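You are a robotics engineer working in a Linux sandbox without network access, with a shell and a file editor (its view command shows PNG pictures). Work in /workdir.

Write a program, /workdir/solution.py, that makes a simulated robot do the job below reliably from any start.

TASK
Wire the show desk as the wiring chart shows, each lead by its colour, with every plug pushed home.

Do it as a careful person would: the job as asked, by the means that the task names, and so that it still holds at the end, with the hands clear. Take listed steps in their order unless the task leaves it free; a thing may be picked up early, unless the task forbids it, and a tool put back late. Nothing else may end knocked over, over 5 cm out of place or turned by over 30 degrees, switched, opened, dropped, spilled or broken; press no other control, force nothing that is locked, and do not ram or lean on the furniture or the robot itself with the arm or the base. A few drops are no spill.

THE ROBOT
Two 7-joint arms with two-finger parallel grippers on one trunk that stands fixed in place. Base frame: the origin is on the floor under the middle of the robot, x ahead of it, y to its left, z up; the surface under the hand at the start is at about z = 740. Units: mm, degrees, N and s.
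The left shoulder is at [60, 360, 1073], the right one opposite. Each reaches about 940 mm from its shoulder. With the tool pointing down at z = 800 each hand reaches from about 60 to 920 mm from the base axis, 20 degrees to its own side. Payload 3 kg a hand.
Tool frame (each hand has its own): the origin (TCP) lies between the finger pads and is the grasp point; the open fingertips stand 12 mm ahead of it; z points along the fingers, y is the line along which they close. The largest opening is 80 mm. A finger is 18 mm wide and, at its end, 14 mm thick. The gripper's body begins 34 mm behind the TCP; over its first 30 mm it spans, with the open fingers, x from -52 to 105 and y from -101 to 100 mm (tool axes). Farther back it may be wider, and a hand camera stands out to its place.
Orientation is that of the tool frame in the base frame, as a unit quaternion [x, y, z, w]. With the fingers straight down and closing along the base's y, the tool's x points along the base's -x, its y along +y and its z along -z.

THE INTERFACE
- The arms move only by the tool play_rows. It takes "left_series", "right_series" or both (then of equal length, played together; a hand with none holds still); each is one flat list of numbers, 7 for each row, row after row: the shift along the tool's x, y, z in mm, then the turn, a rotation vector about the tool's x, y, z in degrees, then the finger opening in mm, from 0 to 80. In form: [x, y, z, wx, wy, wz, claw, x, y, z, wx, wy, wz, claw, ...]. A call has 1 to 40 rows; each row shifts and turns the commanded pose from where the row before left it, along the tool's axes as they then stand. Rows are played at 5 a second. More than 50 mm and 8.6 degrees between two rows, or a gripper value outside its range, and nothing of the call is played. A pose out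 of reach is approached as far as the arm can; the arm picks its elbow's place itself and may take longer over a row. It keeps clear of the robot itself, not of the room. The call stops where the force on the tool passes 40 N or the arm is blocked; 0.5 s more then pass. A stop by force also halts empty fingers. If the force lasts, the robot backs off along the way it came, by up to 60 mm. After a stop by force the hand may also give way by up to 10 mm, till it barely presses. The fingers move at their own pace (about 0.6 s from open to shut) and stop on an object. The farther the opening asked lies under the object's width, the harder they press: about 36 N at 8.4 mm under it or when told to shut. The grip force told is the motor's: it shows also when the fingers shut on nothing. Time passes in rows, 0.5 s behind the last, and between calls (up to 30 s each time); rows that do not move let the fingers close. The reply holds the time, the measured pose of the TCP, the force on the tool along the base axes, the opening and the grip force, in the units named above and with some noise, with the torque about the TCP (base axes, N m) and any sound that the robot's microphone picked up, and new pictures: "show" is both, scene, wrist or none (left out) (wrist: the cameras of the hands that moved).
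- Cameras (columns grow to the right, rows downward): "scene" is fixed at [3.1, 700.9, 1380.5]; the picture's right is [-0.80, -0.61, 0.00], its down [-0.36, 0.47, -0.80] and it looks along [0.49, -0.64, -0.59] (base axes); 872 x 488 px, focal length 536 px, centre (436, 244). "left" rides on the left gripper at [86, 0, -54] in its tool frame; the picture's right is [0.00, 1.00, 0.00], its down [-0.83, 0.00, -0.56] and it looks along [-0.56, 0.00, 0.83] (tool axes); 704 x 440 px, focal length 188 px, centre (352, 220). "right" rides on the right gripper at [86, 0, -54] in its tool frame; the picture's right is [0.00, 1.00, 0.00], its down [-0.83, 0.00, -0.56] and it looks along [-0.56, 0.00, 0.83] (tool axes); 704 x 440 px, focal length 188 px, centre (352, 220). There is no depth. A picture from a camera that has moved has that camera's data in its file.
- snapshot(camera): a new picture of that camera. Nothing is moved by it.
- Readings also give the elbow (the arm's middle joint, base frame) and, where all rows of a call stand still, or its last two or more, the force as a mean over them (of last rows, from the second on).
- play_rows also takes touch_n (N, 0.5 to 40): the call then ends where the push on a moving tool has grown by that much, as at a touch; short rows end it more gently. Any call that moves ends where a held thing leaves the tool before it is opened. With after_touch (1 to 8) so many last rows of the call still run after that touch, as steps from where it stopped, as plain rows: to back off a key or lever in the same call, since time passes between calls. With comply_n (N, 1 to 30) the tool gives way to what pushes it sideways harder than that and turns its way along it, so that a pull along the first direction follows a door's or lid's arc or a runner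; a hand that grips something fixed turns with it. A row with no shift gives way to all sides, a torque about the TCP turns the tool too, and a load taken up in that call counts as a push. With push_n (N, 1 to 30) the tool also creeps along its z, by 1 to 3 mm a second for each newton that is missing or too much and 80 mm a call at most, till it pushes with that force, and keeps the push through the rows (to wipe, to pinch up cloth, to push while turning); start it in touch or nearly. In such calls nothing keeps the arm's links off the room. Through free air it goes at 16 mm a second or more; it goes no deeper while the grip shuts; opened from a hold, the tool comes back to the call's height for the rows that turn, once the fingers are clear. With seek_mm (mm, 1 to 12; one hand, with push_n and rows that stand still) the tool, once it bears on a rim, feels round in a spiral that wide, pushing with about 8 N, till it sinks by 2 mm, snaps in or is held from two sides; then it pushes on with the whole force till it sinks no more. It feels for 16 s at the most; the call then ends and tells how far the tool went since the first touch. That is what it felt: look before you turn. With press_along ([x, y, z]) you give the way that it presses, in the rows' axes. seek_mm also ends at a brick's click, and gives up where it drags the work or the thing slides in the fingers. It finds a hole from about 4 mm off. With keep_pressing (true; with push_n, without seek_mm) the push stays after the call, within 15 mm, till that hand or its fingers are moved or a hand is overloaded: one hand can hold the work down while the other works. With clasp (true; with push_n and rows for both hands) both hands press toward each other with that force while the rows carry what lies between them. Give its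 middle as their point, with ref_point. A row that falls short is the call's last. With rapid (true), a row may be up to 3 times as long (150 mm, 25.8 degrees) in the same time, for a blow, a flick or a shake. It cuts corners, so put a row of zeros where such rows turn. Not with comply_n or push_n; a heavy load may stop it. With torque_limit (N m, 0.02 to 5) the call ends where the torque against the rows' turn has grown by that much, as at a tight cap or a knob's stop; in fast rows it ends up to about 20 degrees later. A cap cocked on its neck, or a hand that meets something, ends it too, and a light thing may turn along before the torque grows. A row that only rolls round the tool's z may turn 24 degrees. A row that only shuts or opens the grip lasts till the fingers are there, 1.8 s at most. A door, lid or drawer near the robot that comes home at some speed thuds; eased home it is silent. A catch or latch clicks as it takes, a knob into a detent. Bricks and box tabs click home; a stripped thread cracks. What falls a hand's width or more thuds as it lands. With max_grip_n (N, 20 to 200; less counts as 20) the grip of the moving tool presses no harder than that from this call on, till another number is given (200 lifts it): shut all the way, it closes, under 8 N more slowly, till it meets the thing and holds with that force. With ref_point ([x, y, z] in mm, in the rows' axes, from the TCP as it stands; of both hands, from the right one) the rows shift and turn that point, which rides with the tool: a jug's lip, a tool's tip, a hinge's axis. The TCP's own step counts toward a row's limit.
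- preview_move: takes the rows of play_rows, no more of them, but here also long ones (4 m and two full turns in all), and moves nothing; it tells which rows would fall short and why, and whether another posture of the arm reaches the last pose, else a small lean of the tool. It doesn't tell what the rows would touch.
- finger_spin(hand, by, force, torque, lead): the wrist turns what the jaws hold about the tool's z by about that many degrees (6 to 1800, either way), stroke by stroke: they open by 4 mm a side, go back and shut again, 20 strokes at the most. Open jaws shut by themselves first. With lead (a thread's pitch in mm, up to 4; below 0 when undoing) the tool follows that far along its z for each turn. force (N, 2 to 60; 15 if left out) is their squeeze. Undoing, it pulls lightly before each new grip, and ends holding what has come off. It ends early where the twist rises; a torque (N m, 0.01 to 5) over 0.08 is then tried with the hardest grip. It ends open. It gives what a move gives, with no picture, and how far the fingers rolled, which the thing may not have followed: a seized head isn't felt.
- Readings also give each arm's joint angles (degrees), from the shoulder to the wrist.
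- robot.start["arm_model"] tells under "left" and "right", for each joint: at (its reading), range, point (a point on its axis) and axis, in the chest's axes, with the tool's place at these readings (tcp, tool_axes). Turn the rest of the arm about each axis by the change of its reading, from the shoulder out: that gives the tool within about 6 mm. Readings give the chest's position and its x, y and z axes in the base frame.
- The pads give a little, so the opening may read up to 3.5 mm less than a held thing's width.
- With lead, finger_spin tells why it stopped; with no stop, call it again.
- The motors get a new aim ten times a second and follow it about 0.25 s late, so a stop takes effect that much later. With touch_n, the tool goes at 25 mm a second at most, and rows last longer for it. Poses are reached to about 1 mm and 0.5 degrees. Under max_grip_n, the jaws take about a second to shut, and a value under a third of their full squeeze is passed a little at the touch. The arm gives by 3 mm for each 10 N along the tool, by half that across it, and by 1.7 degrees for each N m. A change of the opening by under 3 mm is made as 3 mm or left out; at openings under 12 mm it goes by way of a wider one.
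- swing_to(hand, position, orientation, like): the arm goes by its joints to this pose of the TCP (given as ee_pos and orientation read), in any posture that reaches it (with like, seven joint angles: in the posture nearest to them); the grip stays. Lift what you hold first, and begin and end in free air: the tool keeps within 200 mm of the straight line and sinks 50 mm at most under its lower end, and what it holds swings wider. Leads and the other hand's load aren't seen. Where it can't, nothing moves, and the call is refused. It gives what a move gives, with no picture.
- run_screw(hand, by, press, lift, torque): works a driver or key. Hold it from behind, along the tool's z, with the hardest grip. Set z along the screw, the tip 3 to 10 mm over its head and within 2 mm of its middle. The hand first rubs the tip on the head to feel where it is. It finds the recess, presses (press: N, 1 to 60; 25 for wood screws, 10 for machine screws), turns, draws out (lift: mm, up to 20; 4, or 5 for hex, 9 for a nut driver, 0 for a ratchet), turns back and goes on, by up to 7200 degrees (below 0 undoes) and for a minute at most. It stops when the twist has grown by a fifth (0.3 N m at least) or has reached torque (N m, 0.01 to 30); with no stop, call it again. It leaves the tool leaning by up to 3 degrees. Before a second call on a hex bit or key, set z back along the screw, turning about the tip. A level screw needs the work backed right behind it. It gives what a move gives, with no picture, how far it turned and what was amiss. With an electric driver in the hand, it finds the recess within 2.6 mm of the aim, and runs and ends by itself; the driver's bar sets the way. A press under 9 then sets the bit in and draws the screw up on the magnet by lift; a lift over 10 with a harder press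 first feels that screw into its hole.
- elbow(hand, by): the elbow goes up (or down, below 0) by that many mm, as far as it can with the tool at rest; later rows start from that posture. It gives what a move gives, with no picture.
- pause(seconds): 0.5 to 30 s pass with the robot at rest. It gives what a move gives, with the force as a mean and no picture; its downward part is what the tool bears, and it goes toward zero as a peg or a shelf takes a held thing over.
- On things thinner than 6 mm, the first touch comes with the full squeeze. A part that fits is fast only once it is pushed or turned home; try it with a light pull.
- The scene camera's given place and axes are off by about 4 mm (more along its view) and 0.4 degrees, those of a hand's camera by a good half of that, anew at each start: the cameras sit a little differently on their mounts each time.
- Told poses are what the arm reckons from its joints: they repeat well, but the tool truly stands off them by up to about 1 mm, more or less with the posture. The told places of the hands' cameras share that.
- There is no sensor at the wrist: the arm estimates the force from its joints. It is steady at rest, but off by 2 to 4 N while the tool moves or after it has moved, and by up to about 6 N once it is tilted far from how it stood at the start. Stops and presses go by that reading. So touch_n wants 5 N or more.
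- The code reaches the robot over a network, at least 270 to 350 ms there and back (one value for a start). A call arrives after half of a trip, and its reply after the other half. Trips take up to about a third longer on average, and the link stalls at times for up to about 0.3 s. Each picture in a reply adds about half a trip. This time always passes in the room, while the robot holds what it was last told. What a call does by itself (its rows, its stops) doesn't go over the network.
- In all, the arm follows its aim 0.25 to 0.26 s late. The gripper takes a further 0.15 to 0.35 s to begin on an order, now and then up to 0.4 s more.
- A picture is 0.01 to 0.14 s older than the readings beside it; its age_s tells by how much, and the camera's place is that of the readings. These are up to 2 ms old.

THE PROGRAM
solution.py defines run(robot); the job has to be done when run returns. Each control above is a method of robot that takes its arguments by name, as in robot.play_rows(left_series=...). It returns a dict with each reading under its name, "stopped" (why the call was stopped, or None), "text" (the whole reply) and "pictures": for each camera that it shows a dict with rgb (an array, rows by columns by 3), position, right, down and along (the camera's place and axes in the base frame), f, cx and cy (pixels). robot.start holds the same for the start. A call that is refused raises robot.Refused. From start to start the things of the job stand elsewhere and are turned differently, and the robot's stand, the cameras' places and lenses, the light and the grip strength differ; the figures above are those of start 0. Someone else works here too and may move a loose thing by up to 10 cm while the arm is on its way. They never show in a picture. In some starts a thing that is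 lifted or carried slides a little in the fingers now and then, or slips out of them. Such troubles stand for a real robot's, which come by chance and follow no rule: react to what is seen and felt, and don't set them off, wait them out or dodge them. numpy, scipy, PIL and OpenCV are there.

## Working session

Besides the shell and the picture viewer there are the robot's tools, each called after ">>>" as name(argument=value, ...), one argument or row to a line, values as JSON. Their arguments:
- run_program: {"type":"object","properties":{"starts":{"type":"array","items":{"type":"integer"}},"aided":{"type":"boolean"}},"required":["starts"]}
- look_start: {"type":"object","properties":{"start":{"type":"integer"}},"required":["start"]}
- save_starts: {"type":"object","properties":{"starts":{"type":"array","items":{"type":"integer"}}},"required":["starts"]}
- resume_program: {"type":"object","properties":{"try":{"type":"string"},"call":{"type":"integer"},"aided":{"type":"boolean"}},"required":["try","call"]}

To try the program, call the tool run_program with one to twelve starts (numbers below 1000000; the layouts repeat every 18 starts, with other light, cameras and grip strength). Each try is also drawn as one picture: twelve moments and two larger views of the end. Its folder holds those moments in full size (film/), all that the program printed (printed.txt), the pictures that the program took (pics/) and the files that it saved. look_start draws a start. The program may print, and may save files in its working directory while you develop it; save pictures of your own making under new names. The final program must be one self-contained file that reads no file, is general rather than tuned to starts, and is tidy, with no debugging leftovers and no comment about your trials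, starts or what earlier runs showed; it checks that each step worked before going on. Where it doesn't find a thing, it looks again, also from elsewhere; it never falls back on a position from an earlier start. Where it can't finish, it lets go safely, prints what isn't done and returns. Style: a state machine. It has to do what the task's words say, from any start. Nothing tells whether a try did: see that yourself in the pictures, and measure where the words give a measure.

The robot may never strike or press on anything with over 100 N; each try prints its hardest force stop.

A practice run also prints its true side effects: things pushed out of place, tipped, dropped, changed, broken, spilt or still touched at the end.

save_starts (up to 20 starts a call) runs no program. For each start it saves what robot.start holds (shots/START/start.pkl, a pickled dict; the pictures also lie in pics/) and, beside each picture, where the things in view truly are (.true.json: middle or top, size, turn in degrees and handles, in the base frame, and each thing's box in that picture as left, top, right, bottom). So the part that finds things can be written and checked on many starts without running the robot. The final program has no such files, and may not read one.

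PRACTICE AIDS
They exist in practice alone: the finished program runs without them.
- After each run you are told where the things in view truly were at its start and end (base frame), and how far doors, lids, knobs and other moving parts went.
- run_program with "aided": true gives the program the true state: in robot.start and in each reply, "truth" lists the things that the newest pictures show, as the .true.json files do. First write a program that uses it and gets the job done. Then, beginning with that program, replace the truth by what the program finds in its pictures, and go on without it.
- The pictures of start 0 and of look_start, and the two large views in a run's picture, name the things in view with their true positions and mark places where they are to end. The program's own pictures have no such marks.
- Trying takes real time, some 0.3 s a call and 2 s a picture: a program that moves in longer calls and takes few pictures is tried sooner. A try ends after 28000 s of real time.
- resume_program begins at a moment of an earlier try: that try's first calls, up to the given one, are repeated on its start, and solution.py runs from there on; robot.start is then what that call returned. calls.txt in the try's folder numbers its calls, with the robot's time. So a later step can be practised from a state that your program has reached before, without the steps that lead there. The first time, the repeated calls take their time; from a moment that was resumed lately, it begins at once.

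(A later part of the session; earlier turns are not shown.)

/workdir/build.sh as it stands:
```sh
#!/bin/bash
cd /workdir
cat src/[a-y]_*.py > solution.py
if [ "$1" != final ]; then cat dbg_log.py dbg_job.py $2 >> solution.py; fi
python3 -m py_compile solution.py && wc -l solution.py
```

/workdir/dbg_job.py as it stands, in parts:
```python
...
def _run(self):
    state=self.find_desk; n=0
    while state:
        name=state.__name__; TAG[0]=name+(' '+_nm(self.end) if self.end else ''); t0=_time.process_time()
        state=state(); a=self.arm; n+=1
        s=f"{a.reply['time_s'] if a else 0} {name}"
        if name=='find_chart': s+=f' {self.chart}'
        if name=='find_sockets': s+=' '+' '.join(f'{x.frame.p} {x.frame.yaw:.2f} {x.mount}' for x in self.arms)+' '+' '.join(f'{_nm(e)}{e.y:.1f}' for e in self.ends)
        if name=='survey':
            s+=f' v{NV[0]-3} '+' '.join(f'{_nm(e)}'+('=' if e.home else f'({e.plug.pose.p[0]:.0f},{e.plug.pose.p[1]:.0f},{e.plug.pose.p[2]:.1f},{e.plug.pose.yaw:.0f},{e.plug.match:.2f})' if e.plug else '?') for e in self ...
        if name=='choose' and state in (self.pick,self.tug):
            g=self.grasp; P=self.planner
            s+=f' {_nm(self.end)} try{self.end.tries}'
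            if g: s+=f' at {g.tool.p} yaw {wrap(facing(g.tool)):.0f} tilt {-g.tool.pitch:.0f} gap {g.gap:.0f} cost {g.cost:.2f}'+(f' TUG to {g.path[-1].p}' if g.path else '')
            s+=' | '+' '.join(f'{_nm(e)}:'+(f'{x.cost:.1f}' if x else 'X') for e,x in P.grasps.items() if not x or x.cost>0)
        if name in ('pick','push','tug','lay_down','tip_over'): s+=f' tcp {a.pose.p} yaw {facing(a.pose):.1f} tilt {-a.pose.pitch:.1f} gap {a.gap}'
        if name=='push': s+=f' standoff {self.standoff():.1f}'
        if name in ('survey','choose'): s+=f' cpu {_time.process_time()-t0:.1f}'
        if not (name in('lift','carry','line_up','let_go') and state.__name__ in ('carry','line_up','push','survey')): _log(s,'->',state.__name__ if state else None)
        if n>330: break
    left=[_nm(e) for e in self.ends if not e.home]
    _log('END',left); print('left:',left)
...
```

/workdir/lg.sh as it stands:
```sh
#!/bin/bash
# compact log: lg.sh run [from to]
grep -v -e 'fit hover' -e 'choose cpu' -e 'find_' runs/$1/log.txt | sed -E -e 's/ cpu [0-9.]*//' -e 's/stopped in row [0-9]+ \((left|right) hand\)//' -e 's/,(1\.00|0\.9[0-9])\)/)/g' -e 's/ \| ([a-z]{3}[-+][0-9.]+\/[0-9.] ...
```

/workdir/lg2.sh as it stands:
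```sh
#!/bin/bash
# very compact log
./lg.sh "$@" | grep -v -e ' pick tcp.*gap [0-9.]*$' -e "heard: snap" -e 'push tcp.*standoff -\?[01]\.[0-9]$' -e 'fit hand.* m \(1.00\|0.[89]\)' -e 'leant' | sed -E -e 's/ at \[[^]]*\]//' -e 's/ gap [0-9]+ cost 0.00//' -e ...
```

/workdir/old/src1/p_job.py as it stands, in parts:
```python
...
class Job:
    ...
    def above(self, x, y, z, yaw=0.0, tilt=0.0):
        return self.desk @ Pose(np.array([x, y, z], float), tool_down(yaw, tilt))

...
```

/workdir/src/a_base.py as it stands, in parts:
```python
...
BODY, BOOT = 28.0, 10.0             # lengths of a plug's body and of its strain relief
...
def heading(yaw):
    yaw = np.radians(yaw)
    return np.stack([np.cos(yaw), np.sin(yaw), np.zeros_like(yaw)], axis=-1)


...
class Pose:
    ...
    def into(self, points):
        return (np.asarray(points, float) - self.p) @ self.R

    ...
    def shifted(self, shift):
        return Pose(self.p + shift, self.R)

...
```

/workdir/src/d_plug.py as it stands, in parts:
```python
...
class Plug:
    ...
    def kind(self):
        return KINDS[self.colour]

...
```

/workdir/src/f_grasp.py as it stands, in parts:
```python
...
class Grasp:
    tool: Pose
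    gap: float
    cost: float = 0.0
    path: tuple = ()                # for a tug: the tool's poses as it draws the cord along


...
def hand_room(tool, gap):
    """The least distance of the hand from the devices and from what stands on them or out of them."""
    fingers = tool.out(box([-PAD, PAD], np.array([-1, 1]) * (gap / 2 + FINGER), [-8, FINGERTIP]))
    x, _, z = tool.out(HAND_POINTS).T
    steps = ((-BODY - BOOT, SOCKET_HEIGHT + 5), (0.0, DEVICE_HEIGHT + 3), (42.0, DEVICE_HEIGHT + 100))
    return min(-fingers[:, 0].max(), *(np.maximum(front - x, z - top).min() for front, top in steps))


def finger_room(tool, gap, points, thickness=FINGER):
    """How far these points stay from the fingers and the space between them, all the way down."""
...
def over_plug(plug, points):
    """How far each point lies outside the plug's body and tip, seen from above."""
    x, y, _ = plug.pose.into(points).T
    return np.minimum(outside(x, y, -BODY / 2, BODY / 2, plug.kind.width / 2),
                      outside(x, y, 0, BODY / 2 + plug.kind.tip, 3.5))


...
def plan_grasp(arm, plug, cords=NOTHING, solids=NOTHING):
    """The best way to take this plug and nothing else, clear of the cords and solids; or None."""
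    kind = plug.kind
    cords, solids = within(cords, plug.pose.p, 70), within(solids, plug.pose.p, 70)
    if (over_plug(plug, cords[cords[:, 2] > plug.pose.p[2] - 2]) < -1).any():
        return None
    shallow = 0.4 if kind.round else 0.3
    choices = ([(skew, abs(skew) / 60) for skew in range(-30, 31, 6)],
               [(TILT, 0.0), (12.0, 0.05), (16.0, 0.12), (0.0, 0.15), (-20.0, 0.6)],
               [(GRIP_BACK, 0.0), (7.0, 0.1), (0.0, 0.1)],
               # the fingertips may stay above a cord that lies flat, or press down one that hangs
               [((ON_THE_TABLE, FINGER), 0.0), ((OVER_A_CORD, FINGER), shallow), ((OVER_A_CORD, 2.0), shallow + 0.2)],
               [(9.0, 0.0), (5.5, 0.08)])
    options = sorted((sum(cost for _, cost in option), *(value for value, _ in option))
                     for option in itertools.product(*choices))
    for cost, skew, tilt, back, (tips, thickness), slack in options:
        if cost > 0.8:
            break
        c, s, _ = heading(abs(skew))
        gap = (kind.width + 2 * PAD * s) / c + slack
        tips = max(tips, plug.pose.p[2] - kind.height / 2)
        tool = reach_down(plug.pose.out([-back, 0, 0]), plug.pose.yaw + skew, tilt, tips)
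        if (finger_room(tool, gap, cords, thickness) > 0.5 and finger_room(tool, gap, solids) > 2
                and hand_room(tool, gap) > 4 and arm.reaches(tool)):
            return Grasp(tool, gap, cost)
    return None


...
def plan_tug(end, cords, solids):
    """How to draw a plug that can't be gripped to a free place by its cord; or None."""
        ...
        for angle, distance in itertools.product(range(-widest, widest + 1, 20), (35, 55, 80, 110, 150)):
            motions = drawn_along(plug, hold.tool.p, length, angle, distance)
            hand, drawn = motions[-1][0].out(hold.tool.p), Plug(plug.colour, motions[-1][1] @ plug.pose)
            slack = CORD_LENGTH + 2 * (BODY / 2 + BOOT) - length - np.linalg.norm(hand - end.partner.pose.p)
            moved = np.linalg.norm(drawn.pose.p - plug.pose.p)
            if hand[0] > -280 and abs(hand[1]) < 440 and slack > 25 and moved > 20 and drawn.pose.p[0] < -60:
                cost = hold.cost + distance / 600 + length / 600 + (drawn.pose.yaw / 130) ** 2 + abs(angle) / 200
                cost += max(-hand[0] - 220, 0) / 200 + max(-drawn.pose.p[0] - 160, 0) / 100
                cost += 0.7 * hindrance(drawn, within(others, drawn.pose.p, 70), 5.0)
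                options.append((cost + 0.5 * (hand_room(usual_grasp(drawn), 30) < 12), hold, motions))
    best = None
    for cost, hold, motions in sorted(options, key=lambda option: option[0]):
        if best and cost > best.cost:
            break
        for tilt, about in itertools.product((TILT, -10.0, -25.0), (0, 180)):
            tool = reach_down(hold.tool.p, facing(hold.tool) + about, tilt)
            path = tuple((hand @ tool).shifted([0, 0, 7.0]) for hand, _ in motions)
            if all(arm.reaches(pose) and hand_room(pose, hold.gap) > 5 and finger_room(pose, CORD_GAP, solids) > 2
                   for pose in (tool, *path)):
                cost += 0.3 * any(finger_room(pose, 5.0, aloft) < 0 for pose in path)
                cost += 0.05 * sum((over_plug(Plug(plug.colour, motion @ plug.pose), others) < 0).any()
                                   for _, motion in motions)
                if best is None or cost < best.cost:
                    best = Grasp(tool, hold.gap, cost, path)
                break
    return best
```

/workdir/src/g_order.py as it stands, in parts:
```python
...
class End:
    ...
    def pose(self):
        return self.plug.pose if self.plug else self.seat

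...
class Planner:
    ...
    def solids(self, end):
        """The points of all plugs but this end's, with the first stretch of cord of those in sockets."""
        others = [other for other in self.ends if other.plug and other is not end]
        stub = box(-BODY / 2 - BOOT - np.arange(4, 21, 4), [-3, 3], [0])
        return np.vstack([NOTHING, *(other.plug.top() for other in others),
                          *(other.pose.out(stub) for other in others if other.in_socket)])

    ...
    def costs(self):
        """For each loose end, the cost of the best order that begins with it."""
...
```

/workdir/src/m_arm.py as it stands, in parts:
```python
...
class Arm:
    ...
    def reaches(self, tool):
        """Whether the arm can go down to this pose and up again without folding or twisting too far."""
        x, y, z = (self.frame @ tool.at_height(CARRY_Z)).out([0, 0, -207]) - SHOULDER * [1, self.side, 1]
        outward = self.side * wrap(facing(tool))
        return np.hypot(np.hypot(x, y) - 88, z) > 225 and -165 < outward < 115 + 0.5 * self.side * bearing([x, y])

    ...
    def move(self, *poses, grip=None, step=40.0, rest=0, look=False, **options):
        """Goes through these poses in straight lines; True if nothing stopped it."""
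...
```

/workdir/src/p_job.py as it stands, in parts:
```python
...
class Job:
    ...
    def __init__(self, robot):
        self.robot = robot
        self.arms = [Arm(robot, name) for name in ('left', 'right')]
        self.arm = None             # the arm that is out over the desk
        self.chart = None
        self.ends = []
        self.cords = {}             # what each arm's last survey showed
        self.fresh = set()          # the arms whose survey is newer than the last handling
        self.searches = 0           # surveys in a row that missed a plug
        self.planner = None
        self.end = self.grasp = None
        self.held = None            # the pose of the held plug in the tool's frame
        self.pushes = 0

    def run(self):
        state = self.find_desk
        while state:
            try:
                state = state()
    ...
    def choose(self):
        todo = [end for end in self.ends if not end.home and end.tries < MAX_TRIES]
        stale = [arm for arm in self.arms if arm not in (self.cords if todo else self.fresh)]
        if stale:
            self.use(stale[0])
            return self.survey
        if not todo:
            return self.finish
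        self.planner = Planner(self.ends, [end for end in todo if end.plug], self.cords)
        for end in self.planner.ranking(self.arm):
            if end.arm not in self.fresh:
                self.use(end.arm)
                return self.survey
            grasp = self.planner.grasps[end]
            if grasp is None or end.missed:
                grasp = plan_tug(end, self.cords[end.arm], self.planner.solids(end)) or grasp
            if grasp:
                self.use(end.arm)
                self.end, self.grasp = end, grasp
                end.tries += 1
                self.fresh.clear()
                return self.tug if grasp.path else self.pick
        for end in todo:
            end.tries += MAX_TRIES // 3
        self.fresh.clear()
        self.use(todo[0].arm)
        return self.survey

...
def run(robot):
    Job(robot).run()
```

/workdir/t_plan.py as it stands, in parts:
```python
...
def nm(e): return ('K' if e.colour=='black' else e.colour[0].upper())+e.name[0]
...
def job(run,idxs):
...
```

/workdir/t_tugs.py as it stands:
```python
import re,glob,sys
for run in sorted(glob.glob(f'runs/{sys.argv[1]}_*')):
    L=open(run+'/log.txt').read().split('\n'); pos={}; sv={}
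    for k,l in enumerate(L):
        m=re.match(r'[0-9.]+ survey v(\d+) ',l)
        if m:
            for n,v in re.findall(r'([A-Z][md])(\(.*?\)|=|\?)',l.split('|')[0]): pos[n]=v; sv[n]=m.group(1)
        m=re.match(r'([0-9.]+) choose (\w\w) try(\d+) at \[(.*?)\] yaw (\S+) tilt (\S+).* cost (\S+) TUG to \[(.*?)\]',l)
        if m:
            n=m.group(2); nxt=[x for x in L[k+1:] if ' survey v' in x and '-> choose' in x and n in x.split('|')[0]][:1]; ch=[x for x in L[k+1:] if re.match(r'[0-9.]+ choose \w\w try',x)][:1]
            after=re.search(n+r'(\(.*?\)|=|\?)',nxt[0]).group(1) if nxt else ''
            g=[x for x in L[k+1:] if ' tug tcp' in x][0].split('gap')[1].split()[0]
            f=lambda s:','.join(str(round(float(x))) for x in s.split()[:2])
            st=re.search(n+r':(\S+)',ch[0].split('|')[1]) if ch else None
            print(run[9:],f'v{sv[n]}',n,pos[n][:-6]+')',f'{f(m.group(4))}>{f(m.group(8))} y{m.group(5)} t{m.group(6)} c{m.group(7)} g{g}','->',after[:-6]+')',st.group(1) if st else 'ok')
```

View /workdir/v/a.png

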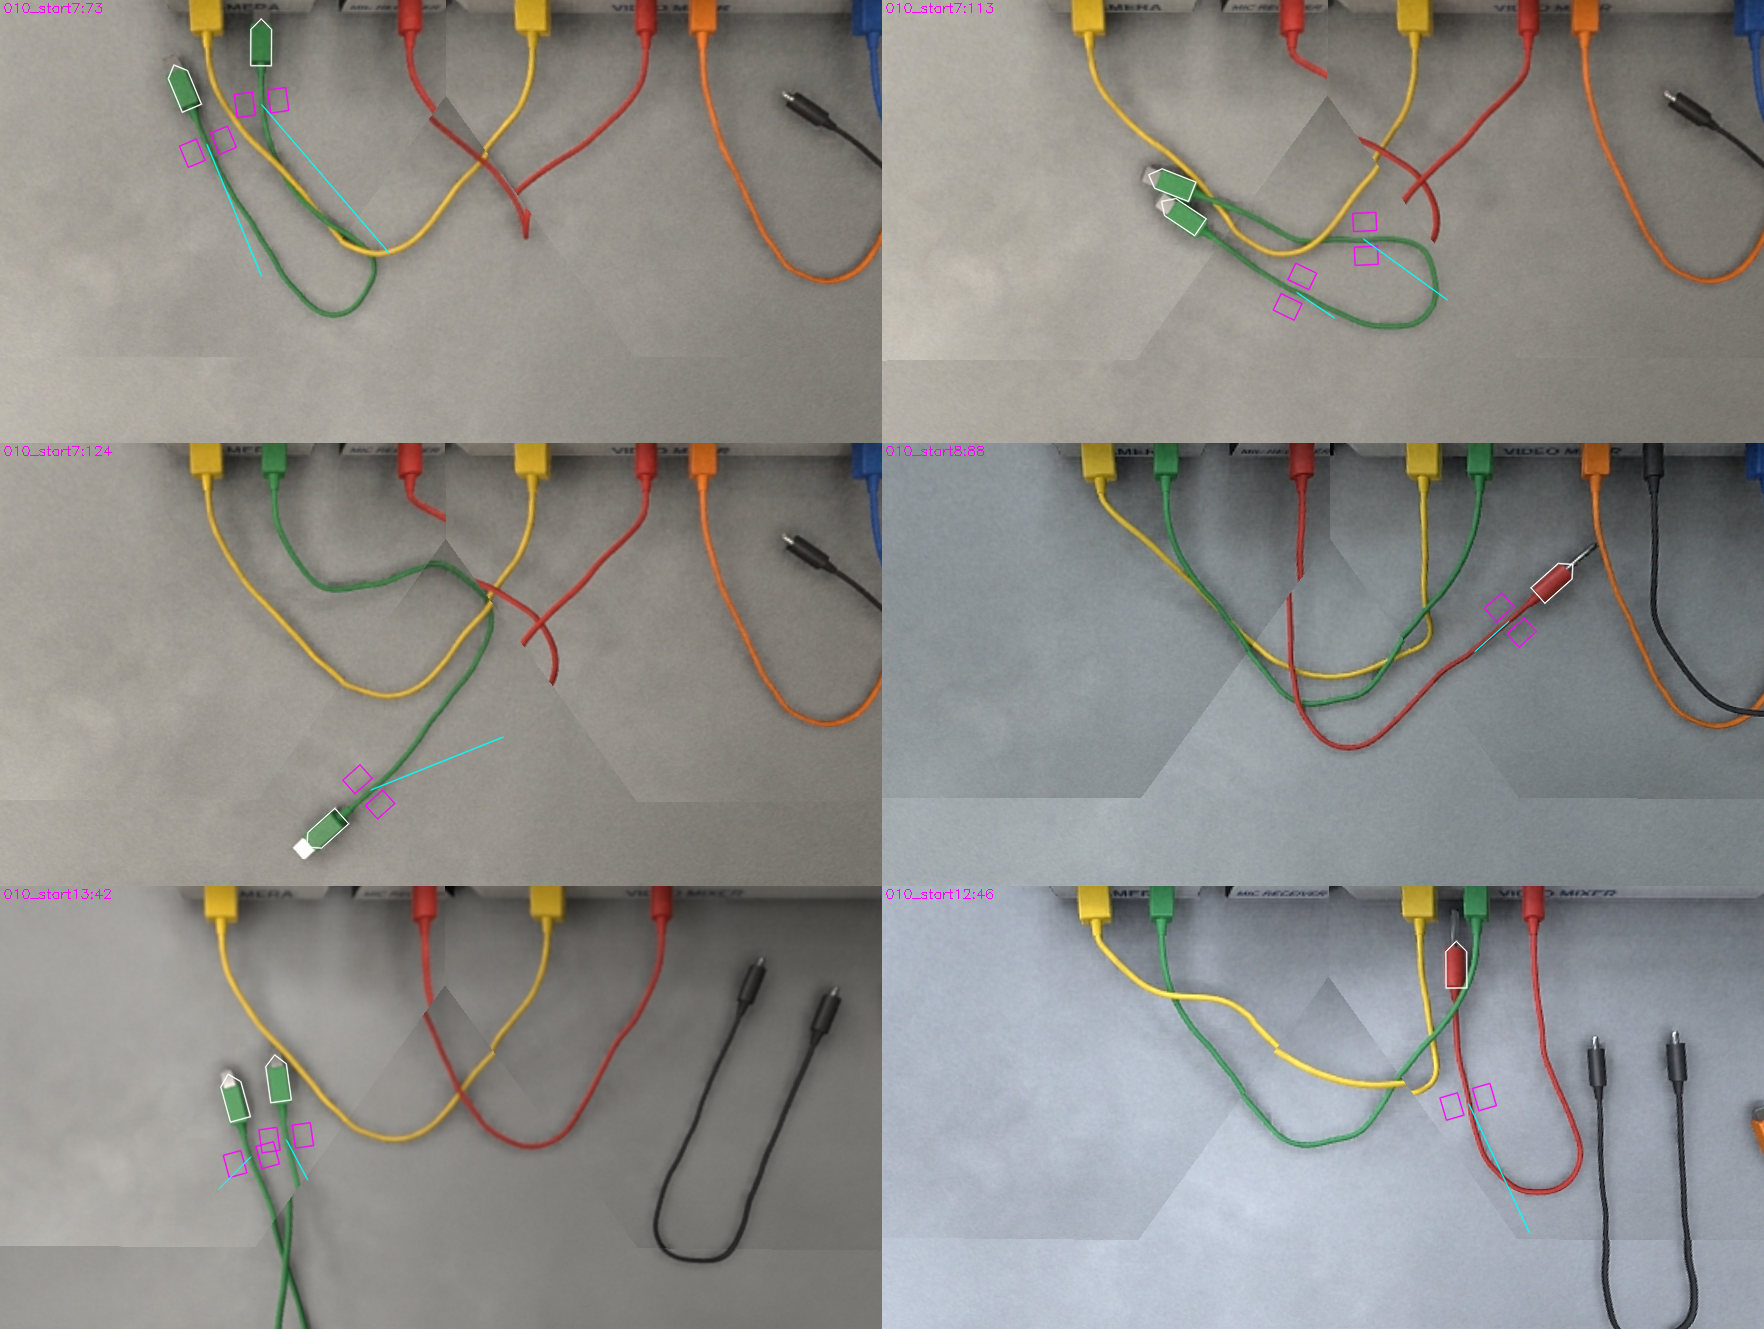

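```bash
cd /workdir && python3 - <<'E'
def sub(f,a,b):
    s=open(f).read(); assert s.count(a)==1,(f,a,s.count(a)); open(f,'w').write(s.replace(a,b))
sub('src/f_grasp.py',"""    path: tuple = ()                # for a tug: the tool's poses as it draws the cord along
""","""    path: tuple = ()                # the tool's poses as it draws what it holds along the table
    on_cord: bool = False
""")
sub('src/f_grasp.py',"""    if (over_plug(plug, cords[cords[:, 2] > plug.pose.p[2] - 2]) < -1).any():
        return None
""","""    above = cords[cords[:, 2] > plug.pose.p[2] - 2]
    free_from = plug.pose.into(above[over_plug(plug, above) < -1])[:, 0].min(initial=np.inf)
    if free_from < BODY / 2:
        return None
    retreat = max(BODY / 2 + kind.tip + 3 - free_from, 0)       # a tip is drawn out from under a cord
""")
sub('src/f_grasp.py',"[(9.0, 0.0), (5.5, 0.08)])","[(9.0, 0.0), (5.5, 0.08), (3.5, 0.25)])")
sub('src/f_grasp.py',"""        if (finger_room(tool, gap, cords, thickness) > 0.5 and finger_room(tool, gap, solids) > 2
                and hand_room(tool, gap) > 4 and arm.reaches(tool)):
            return Grasp(tool, gap, cost)
""","""        path = (tool.shifted([0, 0, 4.0] - retreat * heading(plug.pose.yaw)),) if retreat else ()
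        if (finger_room(tool, gap, cords, thickness) > 0.5 and finger_room(tool, gap, solids) > slack / 4
                and hand_room(tool, gap) > 4 and arm.reaches(tool)
                and all(finger_room(pose, kind.width, solids) > 0 for pose in path)):
            return Grasp(tool, gap, cost + retreat / 150, path)
""")
sub('src/f_grasp.py',"best = Grasp(tool, hold.gap, cost, path)","best = Grasp(tool, hold.gap, cost, path, on_cord=True)")
sub('src/p_job.py',"self.tug if grasp.path else self.pick","self.tug if grasp.on_cord else self.pick")
sub('src/p_job.py',"""        self.pushes = 0
        if not upright:
            return self.tip_over
        return self.push if end.in_socket else self.lift
""","""        self.pushes = 0
        if upright and end.in_socket:
            return self.push
        arm.move(*self.grasp.path, step=8.0)
        return self.lift if upright else self.tip_over
""")
sub('dbg_job.py',"(f' TUG to {g.path[-1].p}' if g.path else '')","(f' TUG to {g.path[-1].p}' if g.on_cord else ' RETREAT' if g.path else '')")
E
cat > t_cases.py <<'E'
from t_plan import *
import subprocess
for l in subprocess.run(['python3','t_tugs.py',sys.argv[1]],capture_output=True,text=True).stdout.split('\n'):
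    if not l or 'start7 v1' in l or 'start13 v1' in l: continue
    r,v,n=l.split()[:3]; J=job(f'{sys.argv[1]}_{r}',[int(v[1:])]); P=J.planner; c=P.costs()
    s=''
    for e in sorted(c,key=c.get):
        g=P.grasps[e]
        s+=f' {nm(e)}:'+(f'{g.cost:.2f}'+'R'*len(g.path) if g else 'X')
        if nm(e)==n and not g:
            t=plan_tug(e,J.cords[e.arm],P.solids(e)); s+=f'[{t.tool.p[:2].round()}>{t.path[-1].p[:2].round()} {t.cost:.1f}]' if t else '[none]'
    print(r,v,n,l.split()[3],s,flush=True)
E
python3 t_cases.py 010
```

```text
start0 v37 Gm (-86,340,6.8,25)  Gm:0.56R Rd:0.10 Rm:0.00
start0 v81 Rd (-81,112,7.6,-6)  Rd:X[[-125.  117.]>[-205.  125.] 0.3] Rm:0.00
start1 v56 Kd (-37,-76,7.1,25)  Kd:X[[-185. -110.]>[-264. -100.] 1.1] Od:0.00 Om:0.50
start1 v77 Gm (-26,334,7.1,-22)  Gm:X[[-204.  277.]>[-263.  331.] 1.9] Gd:X
start1 v84 Gm (-27,336,7.2,-22)  Gm:0.53 Gd:X
start1 v92 Gd (-24,393,6.6,57)  Gd:X[[-126.  279.]>[-226.  167.] 0.9]
start10 v106 Od (-127,-118,6.7,5)  Om:X Od:X[[-191. -122.]>[-226. -124.] 1.0]
start10 v125 Om (-150,-98,5.5,-3)  Om:X[[-195. -122.]>[-250. -125.] 1.2] Od:X
start10 v128 Od (-130,-119,6.5,-9)  Om:0.18 Od:X[[-194. -111.]>[-228. -107.] 1.1]
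start11 v62 Yd (-94,376,6.3,47)  Yd:X[[-165.  288.]>[-213.  146.] 1.1] Rd:0.00 Rm:0.00
start11 v83 Om (-59,-152,6.6,-28)  Om:0.76R Bm:0.00 Bd:0.00
start12 v46 Rd (-54,117,8.5,0)  Rd:X[[-157.  107.]>[-257.   60.] 0.8]
start12 v87 Bm (-87,-283,7.2,-86)  Bm:X[[ -91. -239.]>[-148. -183.] 0.8] Km:0.33 Kd:X
start13 v42 Gm (-141,344,8.9,8)  Gm:0.68 Gd:0.25
start13 v85 Gm (-239,434,8.9,-48)  Gm:X[[-267.  467.]>[-229.  364.] 4.4] Gd:X
start13 v97 Gd (-230,285,9.2,95)  Gd:0.00
start14 v32 Rd (-79,130,8.7,-58)  Gd:0.68 Rd:X[[-202.  228.]>[-254.  246.] 1.5] Gm:0.00 Rm:0.00
start14 v45 Gd (-88,329,7.2,6)  Gd:0.50 Gm:0.00
start16 v23 Kd (-55,-42,6.4,19)  Kd:X[[-96. -56.]>[-148.  -73.] 0.2] Om:0.00 Od:0.00 Bm:0.00 Bd:0.00
start16 v59 Gm (-148,326,7.0,-2)  Gm:X[[-202.  321.]>[-256.  316.] 1.1] Gd:X
start16 v90 Od (-88,-228,6.3,-37)  Od:X[[-208.  -49.]>[-196.   60.] 1.2] Bm:0.00 Bd:0.00
start17 v43 Yd (-126,195,7.5,-19)  Yd:X[[-207.  207.]>[-242.  212.] 1.1]
start7 v67 Km (-28,-9,6.7,-129)  Km:X[[-191. -168.]>[-163. -275.] 2.5]
start7 v73 Gm (-26,358,7.9,-0)  Gm:X[[-70. 357.]>[-184.  259.] 1.4] Gd:X
start7 v80 Gd (-106,380,7.9,51)  Gm:X Gd:X[[-219.  206.]>[-160.  151.] 2.8]
start7 v96 Gm (-134,344,7.0,67)  Gd:0.50 Gm:X[[-155.  151.]>[-155.  116.] 3.0]
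start8 v88 Rm (-98,43,8.5,-48)  Rm:0.06R
start8 v91 Rm (-38,58,8.5,-32)  Rm:X[[-84.  86.]>[-192.  106.] 1.0]
start8 v94 Rm (-94,115,8.6,-26)  Rm:X[[-209.  182.]>[-239.  200.] 1.2]
start9 v57 Gm (-116,242,7.7,-42)  Gm:X[[-149.  272.]>[-175.  295.] 0.4]
```

```bash
cd /workdir && python3 mk_resume.py 010_start13 278.9
```

```text
1543 solution.py
['117 278.9 s play_rows\n'] ['Rd', 'Rm', 'Yd', 'Ym'] l
```

>>> resume_program(
  try="010_start13",
  call=117,
  aided=true,
)

```text
start 13: the program ran to its end; ended at 965 s after 289 calls; force stops 0; side effects: none; picture: runs/014_start13/film.png
truly, at the start (base frame, mm): yellow lead middle [374.0, 105.0, 744.0]; yellow plug middle [503.0, 102.0, 746.0], turned -109.0 degrees; yellow plug middle [485.0, 43.0, 746.0], turned -103.0 degrees; green lead middle [356.0, 136.0, 745.0]; green plug middle [441.0, 231.0, 747.0], turned -57.0 degrees; green plug middle [479.0, 186.0, 747.0], turned -56.0 degrees; red lead middle [383.0, -40.0, 743.0]; red plug middle [513.0, -28.0, 747.0], turned -98.0 degrees; red plug middle [505.0, -88.0, 747.0], turned -98.0 degrees; orange lead middle [401.0, -348.0, 744.0]; orange plug middle [506.0, -276.0, 745.0], turned -68.0 degrees; orange plug middle [529.0, -331.0, 745.0], turned -68.0 degrees; black lead middle [400.0, -137.0, 743.0]; black plug middle [527.0, -156.0, 746.0], turned -112.0 degrees; black plug middle [505.0, -212.0, 746.0], turned -112.0 degrees; blue lead middle [313.0, -361.0, 743.0]
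truly, at the end (base frame, mm): yellow lead middle [475.0, 120.0, 755.0]; yellow plug middle [580.0, 247.0, 772.0], turned -89.0 degrees; yellow plug middle [580.0, -10.0, 772.0], turned -91.0 degrees; green lead middle [472.0, 75.0, 759.0]; green plug middle [582.0, -48.0, 772.0], turned 90.0 degrees; green plug middle [582.0, 201.0, 772.0], turned 90.0 degrees; red lead middle [473.0, 14.0, 756.0]; red plug middle [591.0, 110.0, 772.0], turned -90.0 degrees; red plug middle [591.0, -86.0, 772.0], turned -90.0 degrees; orange lead middle [470.0, -237.0, 753.0]; orange plug middle [580.0, -124.0, 772.0], turned -90.0 degrees; orange plug middle [581.0, -315.0, 772.0], turned -90.0 degrees; black lead middle [472.0, -284.0, 754.0]; black plug middle [581.0, -162.0, 772.0], turned -90.0 degrees; black plug middle [581.0, -405.0, 772.0], turned -90.0 degrees; blue lead middle [475.0, -370.0, 756.0]
left: []
```

```bash
cd /workdir; ./lg.sh 014_start13 0 560 | grep -v 'fit hand' | cut -c1-170
```

```text
278.9 _restore -> survey
289.9 survey v0 Ym= Yd= Gm(-140,344,9.2,8) Gd(-156,377,8.3,15) Rm= Rd=
304.3 survey v3 Om(-88,-137,6.3,22) Od(-66,-193,6.2,22) Km(-66,-20,5.8,-29,0.72) Kd(-90,-73,6.6,-21) Bm(-157,-253,6.8,-24) Bd(-183,-304,5.9,-26)
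294.3 choose Gm try1 at [-183.3 338. 14.3] yaw 8 tilt 8 gap 12 cost 0.92 TUG to [-214.3 321.8 21.3] | Gm:X Gd:0.1 Bm:0.4 -> tug
321.3 tug tcp [-214.9 321.1 16.4] yaw 18.4 tilt 7.9 gap 2.6
336.1 survey v6 Ym= Yd= Gm(-160,339,9.4,4) Gd(-158,377,8.2,19) Rm= Rd=
336.1 choose Gm try2 at [-163.3 338.3 15.6] yaw 4 tilt 8 gap 20 cost 0.25 | Gm:0.2 Gd:0.1 Bm:0.4
347.7 pick tcp [-164.2 339.1 15.7] yaw 4.6 tilt 7.9 gap 13.2 -> tip_over
 ! 355.2 [-99.1 439.5 15.3] F [-1.4, -0.4, 0.7] gap 13.2 [": TOUCH
360.3 tip_over tcp [-98.8 412.4 25.2] yaw 0.1 tilt 11.1 gap 30.2
375.8 survey v10 Ym= Yd= Gm(-141,370,8.4,-27) Gd(-106,421,7.8,-10) Rm= Rd=
392.0 survey v13 Om(-88,-137,6.1,22) Od(-65,-193,6.0,22) Km(-68,-19,6.5,-29,0.67) Kd(-90,-73,6.4,-21) Bm(-157,-253,6.6,-24) Bd(-183,-304,5.8,-26)
392.0 choose Kd try1 at [-92.3 -72. 14.3] yaw -21 tilt 8 gap 22 cost 0.00 | Bm:0.3
403.3 pick tcp [-92.2 -72.4 14.6] yaw -21.6 tilt 8.1 gap 11.8
 ! 419.9 [ -10.1 -267.3 40.2] F [-0.1, -0.5, -0.3] gap 11.8 ['the right : [13.0, 0.3, 0.9]', 'heard: snap', ': sank; ']
419.9 push tcp [ -10.1 -267.3 40.2] yaw 0.0 tilt 7.1 gap 11.8 standoff -6.6
436.9 survey v18 Om(-88,-137,6.5,22) Od(-66,-193,6.4,21) Km(-67,-25,7.3,44) Kd= Bm(-157,-253,7.6,-24) Bd(-183,-304,5.9,-26)
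436.9 choose Km try1 at [-69.5 -27.4 14.8] yaw 32 tilt 12 gap 26 cost 0.25 | Km:0.2 Bm:X
448.2 pick tcp [-69.5 -27.6 14.7] yaw 32.2 tilt 11.8 gap 11.8
 ! 464.0 [-10.6 -24. 40.8] F [-1.5, -0.2, 2.2] gap 11.8 ['the right : [12.4, 0.5, 0.3]', 'heard: snap', ': sank; ']
464.0 push tcp [-10.6 -24. 40.8] yaw -0.0 tilt 10.1 gap 11.8 standoff -6.3
478.9 survey v23 Om(-88,-137,6.3,21) Od(-65,-193,6.3,21) Km= Kd= Bm(-156,-253,6.6,-24) Bd(-183,-304,5.8,-26)
478.9 choose Om try1 at [ -90.6 -138.2 14.3] yaw 21 tilt 8 gap 26 cost 0.00 | Bm:0.3
491.4 pick tcp [ -90.9 -138.5 13.7] yaw 21.4 tilt 7.8 gap 16.3
 ! 506.5 [-16.7 13.8 40.3] F [-1.8, 0.3, 1.3] gap 16.3 ['the right : [7.1, 0.1, 0.7]', 'heard: snap', ': sank; ']
506.5 push tcp [-16.7 13.8 40.3] yaw -0.2 tilt 7.3 gap 16.3 standoff -0.7
521.0 survey v28 Om= Od(-41,-205,6.6,3) Km= Kd= Bm(-144,-218,7.5,-52) Bd(-183,-304,5.9,-26)
521.0 choose Od try1 at [ -44.1 -205.2 14.3] yaw 3 tilt 8 gap 26 cost 0.00 | Bm:X
532.7 pick tcp [ -43.8 -204.3 14.3] yaw 2.8 tilt 7.9 gap 16.3
 ! 548.2 [ -15.8 -177.6 40.9] F [-1.6, 1.9, 0.6] gap 16.3 ['the right : [8.1, 0.3, 0.8]', 'heard: snap', ': sank; ']
548.2 push tcp [ -15.8 -177.6 40.9] yaw -0.2 tilt 7.2 gap 16.3 standoff -0.9
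```

```bash
cd /workdir && ./lg2.sh 014_start13 560 | cut -c1-170
```

```text
562.5 v33 Bm(-99,-191,7.6,-30) Bd(-183,-304,5.9,-39)
562.5 > Bm try1 yaw 158 gap 12 cost 1.32 TUG to [-253.4 -123.3 21.3] | Bm:X -> tug
579.5 tug tcp [-253. -123.3 16.9] yaw -201.8 tilt 8.1 gap 2.9
598.8 v36 Bm(-135,-181,10.2,-40,0.69) Bd(-182,-303,6.2,-41)
598.8 > Bd try1 yaw -41 | Bm:X
644.7 v41 Bm(-134,-182,9.8,-42,0.78)
644.7 > Bm try2 yaw 46 tilt -10 gap 12 cost 1.20 TUG to [-243.9 -146.4 21.6] | Bm:X -> tug
658.8 tug tcp [-243.6 -146.4 16.6] yaw 45.9 tilt -9.9 gap 2.9
674.4 v44 Bm(-158,-173,8.0,-49,0.77)
674.4 > Bm try3 yaw 79 tilt -25 gap 12 cost 1.33 TUG to [-215.5 -397.9 22.9] | Bm:X -> tug
694.2 tug tcp [-216.2 -398.4 17.6] yaw -251.2 tilt -24.9 gap 2.6
712.1 v47 Bm(-154,-217,6.9,33)
727.9 v50 Gm(-141,370,8.7,-28) Gd(-106,421,8.3,-9)
727.9 > Gm try3 yaw -28 | Bm:X
739.5 pick tcp [-143.6 371.2 15.2] yaw -27.8 tilt 7.9 gap 13.2 -> tip_over
751.2 tip_over tcp [-172.3 397.8 25.6] yaw 0.1 tilt 8.0 gap 30.2
766.1 v54 Gm(-149,384,7.6,-24,0.88) Gd(-114,427,7.5,-25)
766.1 > Gm try4 yaw -24 | Bm:X
810.6 v59 Gd(-120,394,7.8,69)
810.6 > Gd try1 yaw 69 | Bm:X
855.0 v64
869.7 v67 Bm(-154,-217,6.5,33)
869.7 > Bm try4 yaw 41 tilt -10 gap 12 cost 0.49 TUG to [-220.2 -260.2 21.6] | Bm:X -> tug
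883.9 tug tcp [-220. -260.7 17.5] yaw 40.5 tilt -9.9 gap 3.1
898.5 v70 Bm(-187,-233,6.7,33,0.89)
898.5 > Bm try5 yaw 33 tilt 8
944.7 v75
960.4 v78
964.6 finish -> None
END []
```

```bash
cd /workdir && sed -i "s/    sy={n:float(y) for n,y in re.findall(r'(\[A-Z\]\[md\])(-?\[0-9.\]+)',\[l for l in log.split('\\\\n') if 'find_sockets' in l and 'survey' in l\]\[0\])}/    sy={n:float(y) for n,y in re.findall(r'([A-Z][md])(-?[0-9.]+)',([l for l in log.split('\\\\n') if 'find_sockets' in l and 'survey' in l]+[''])[0])} or SY/" t_plan.py && grep -n "sy=" t_plan.py | cut -c1-200; python3 t_plan.py 014_start13:13 014_start13:33 014_start13:41 014_start13:44 014_start13:47 014_start13:70 | cut -c1-200
```

```text
15:    sy={n:float(y) for n,y in re.findall(r'([A-Z][md])(-?[0-9.]+)',([l for l in log.split('\n') if 'find_sockets' in l and 'survey' in l]+[''])[0])} or SY
014_start13:13 Kd:0.37/0.0 Km:0.48/0.0 Om:0.71/0.0 Od:0.87/0.0 Bm:1.99/0.3 Bd:2.14/0.0 0.0s
014_start13:33 Bm:1.03/X Bd:1.05/0.0 0.0s
  tug Bm (array([-221.4, -137.3,   14.3]), array([-253.4, -123.3,   21.3]), 158, 158, 8, np.float64(1.32)) 0.7s
014_start13:41 Bm:1.00/X 0.0s
  tug Bm (array([-210.6, -157.1,   14.6]), array([-243.9, -146.4,   21.6]), 46, 46, -10, np.float64(1.2)) 0.7s
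014_start13:44 Bm:1.00/X 0.0s
  tug Bm (array([-245.7, -251. ,   15.9]), array([-215.5, -397.9,   22.9]), 79, 109, -25, np.float64(1.33)) 0.6s
014_start13:47 Bm:1.00/X 0.0s
  tug Bm (array([-191. , -241. ,   14.6]), array([-220.1, -260.3,   21.6]), 41, 41, -10, np.float64(0.49)) 0.6s
014_start13:70 Bm:0.00/0.0 0.0s
```

View /workdir/v/a.png

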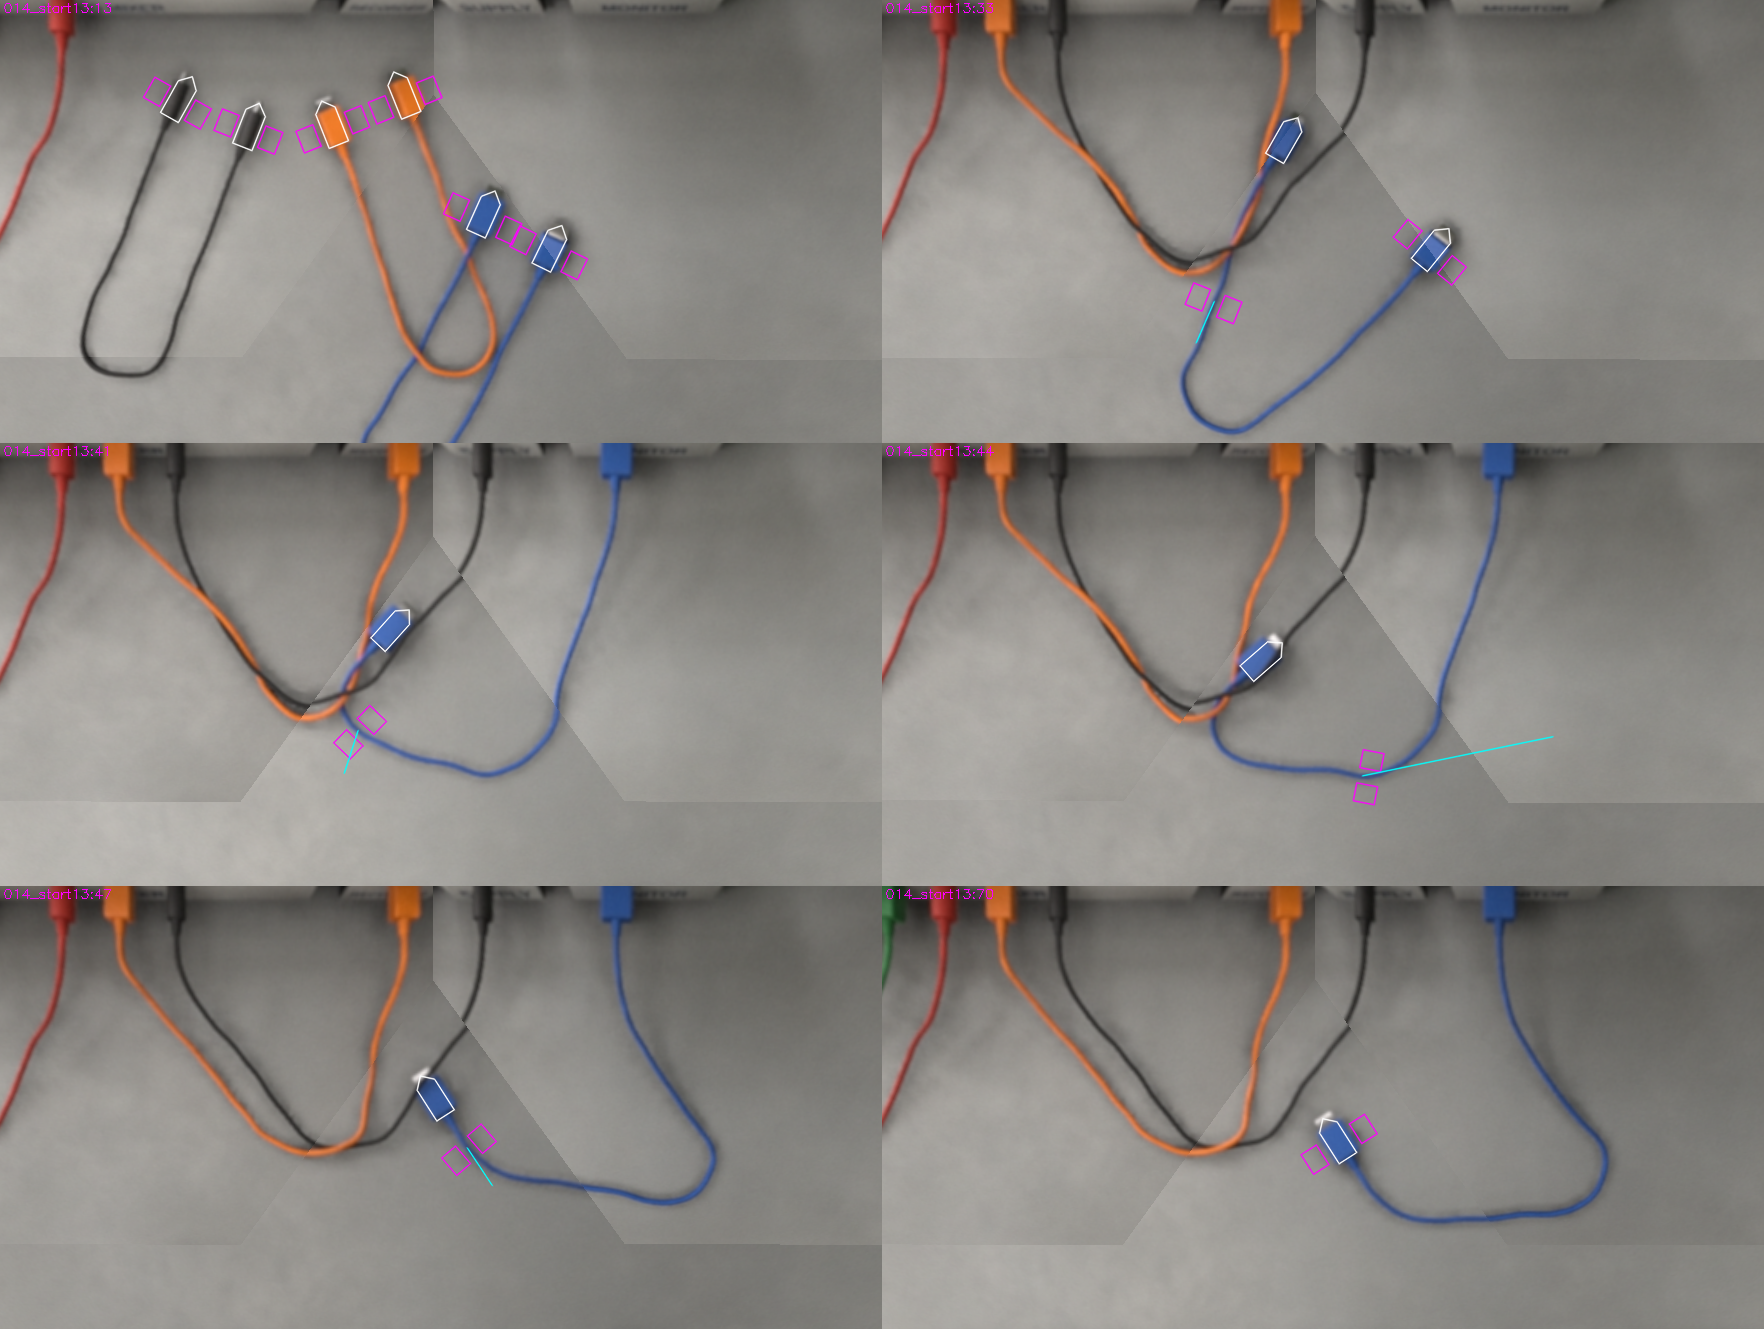

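```bash
cd /workdir && sed -i 's/cost += 0.7 \* hindrance(drawn/cost += 1.2 * hindrance(drawn/' src/f_grasp.py && python3 t_plan.py 014_start13:33 014_start13:41 010_start12:46 010_start8:91 | cut -c1-200 && ./build.sh && cp -r src old/src_015
```

```text
014_start13:33 Bm:1.03/X Bd:1.05/0.0 0.0s
  tug Bm (array([-221.4, -137.3,   14.3]), array([-233.6,  -28. ,   21.3]), 158, 127, 8, np.float64(1.7)) 0.8s
014_start13:41 Bm:1.00/X 0.0s
  tug Bm (array([-234.8, -211.6,   14.3]), array([-217.6, -360.6,   21.3]), -102, -54, 8, np.float64(1.24)) 0.7s
010_start12:46 Rd:1.00/X 0.0s
  tug Rd (array([-157.2,  107. ,   14.3]), array([-256.7,   60. ,   21.3]), 16, 29, 8, np.float64(0.78)) 0.8s
010_start8:91 Rm:1.00/X 0.0s
  tug Rm (array([-84.1,  85.7,  14.3]), array([-192.3,  105.5,   21.3]), -32, -14, 8, np.float64(1.03)) 0.7s
1530 solution.py
```

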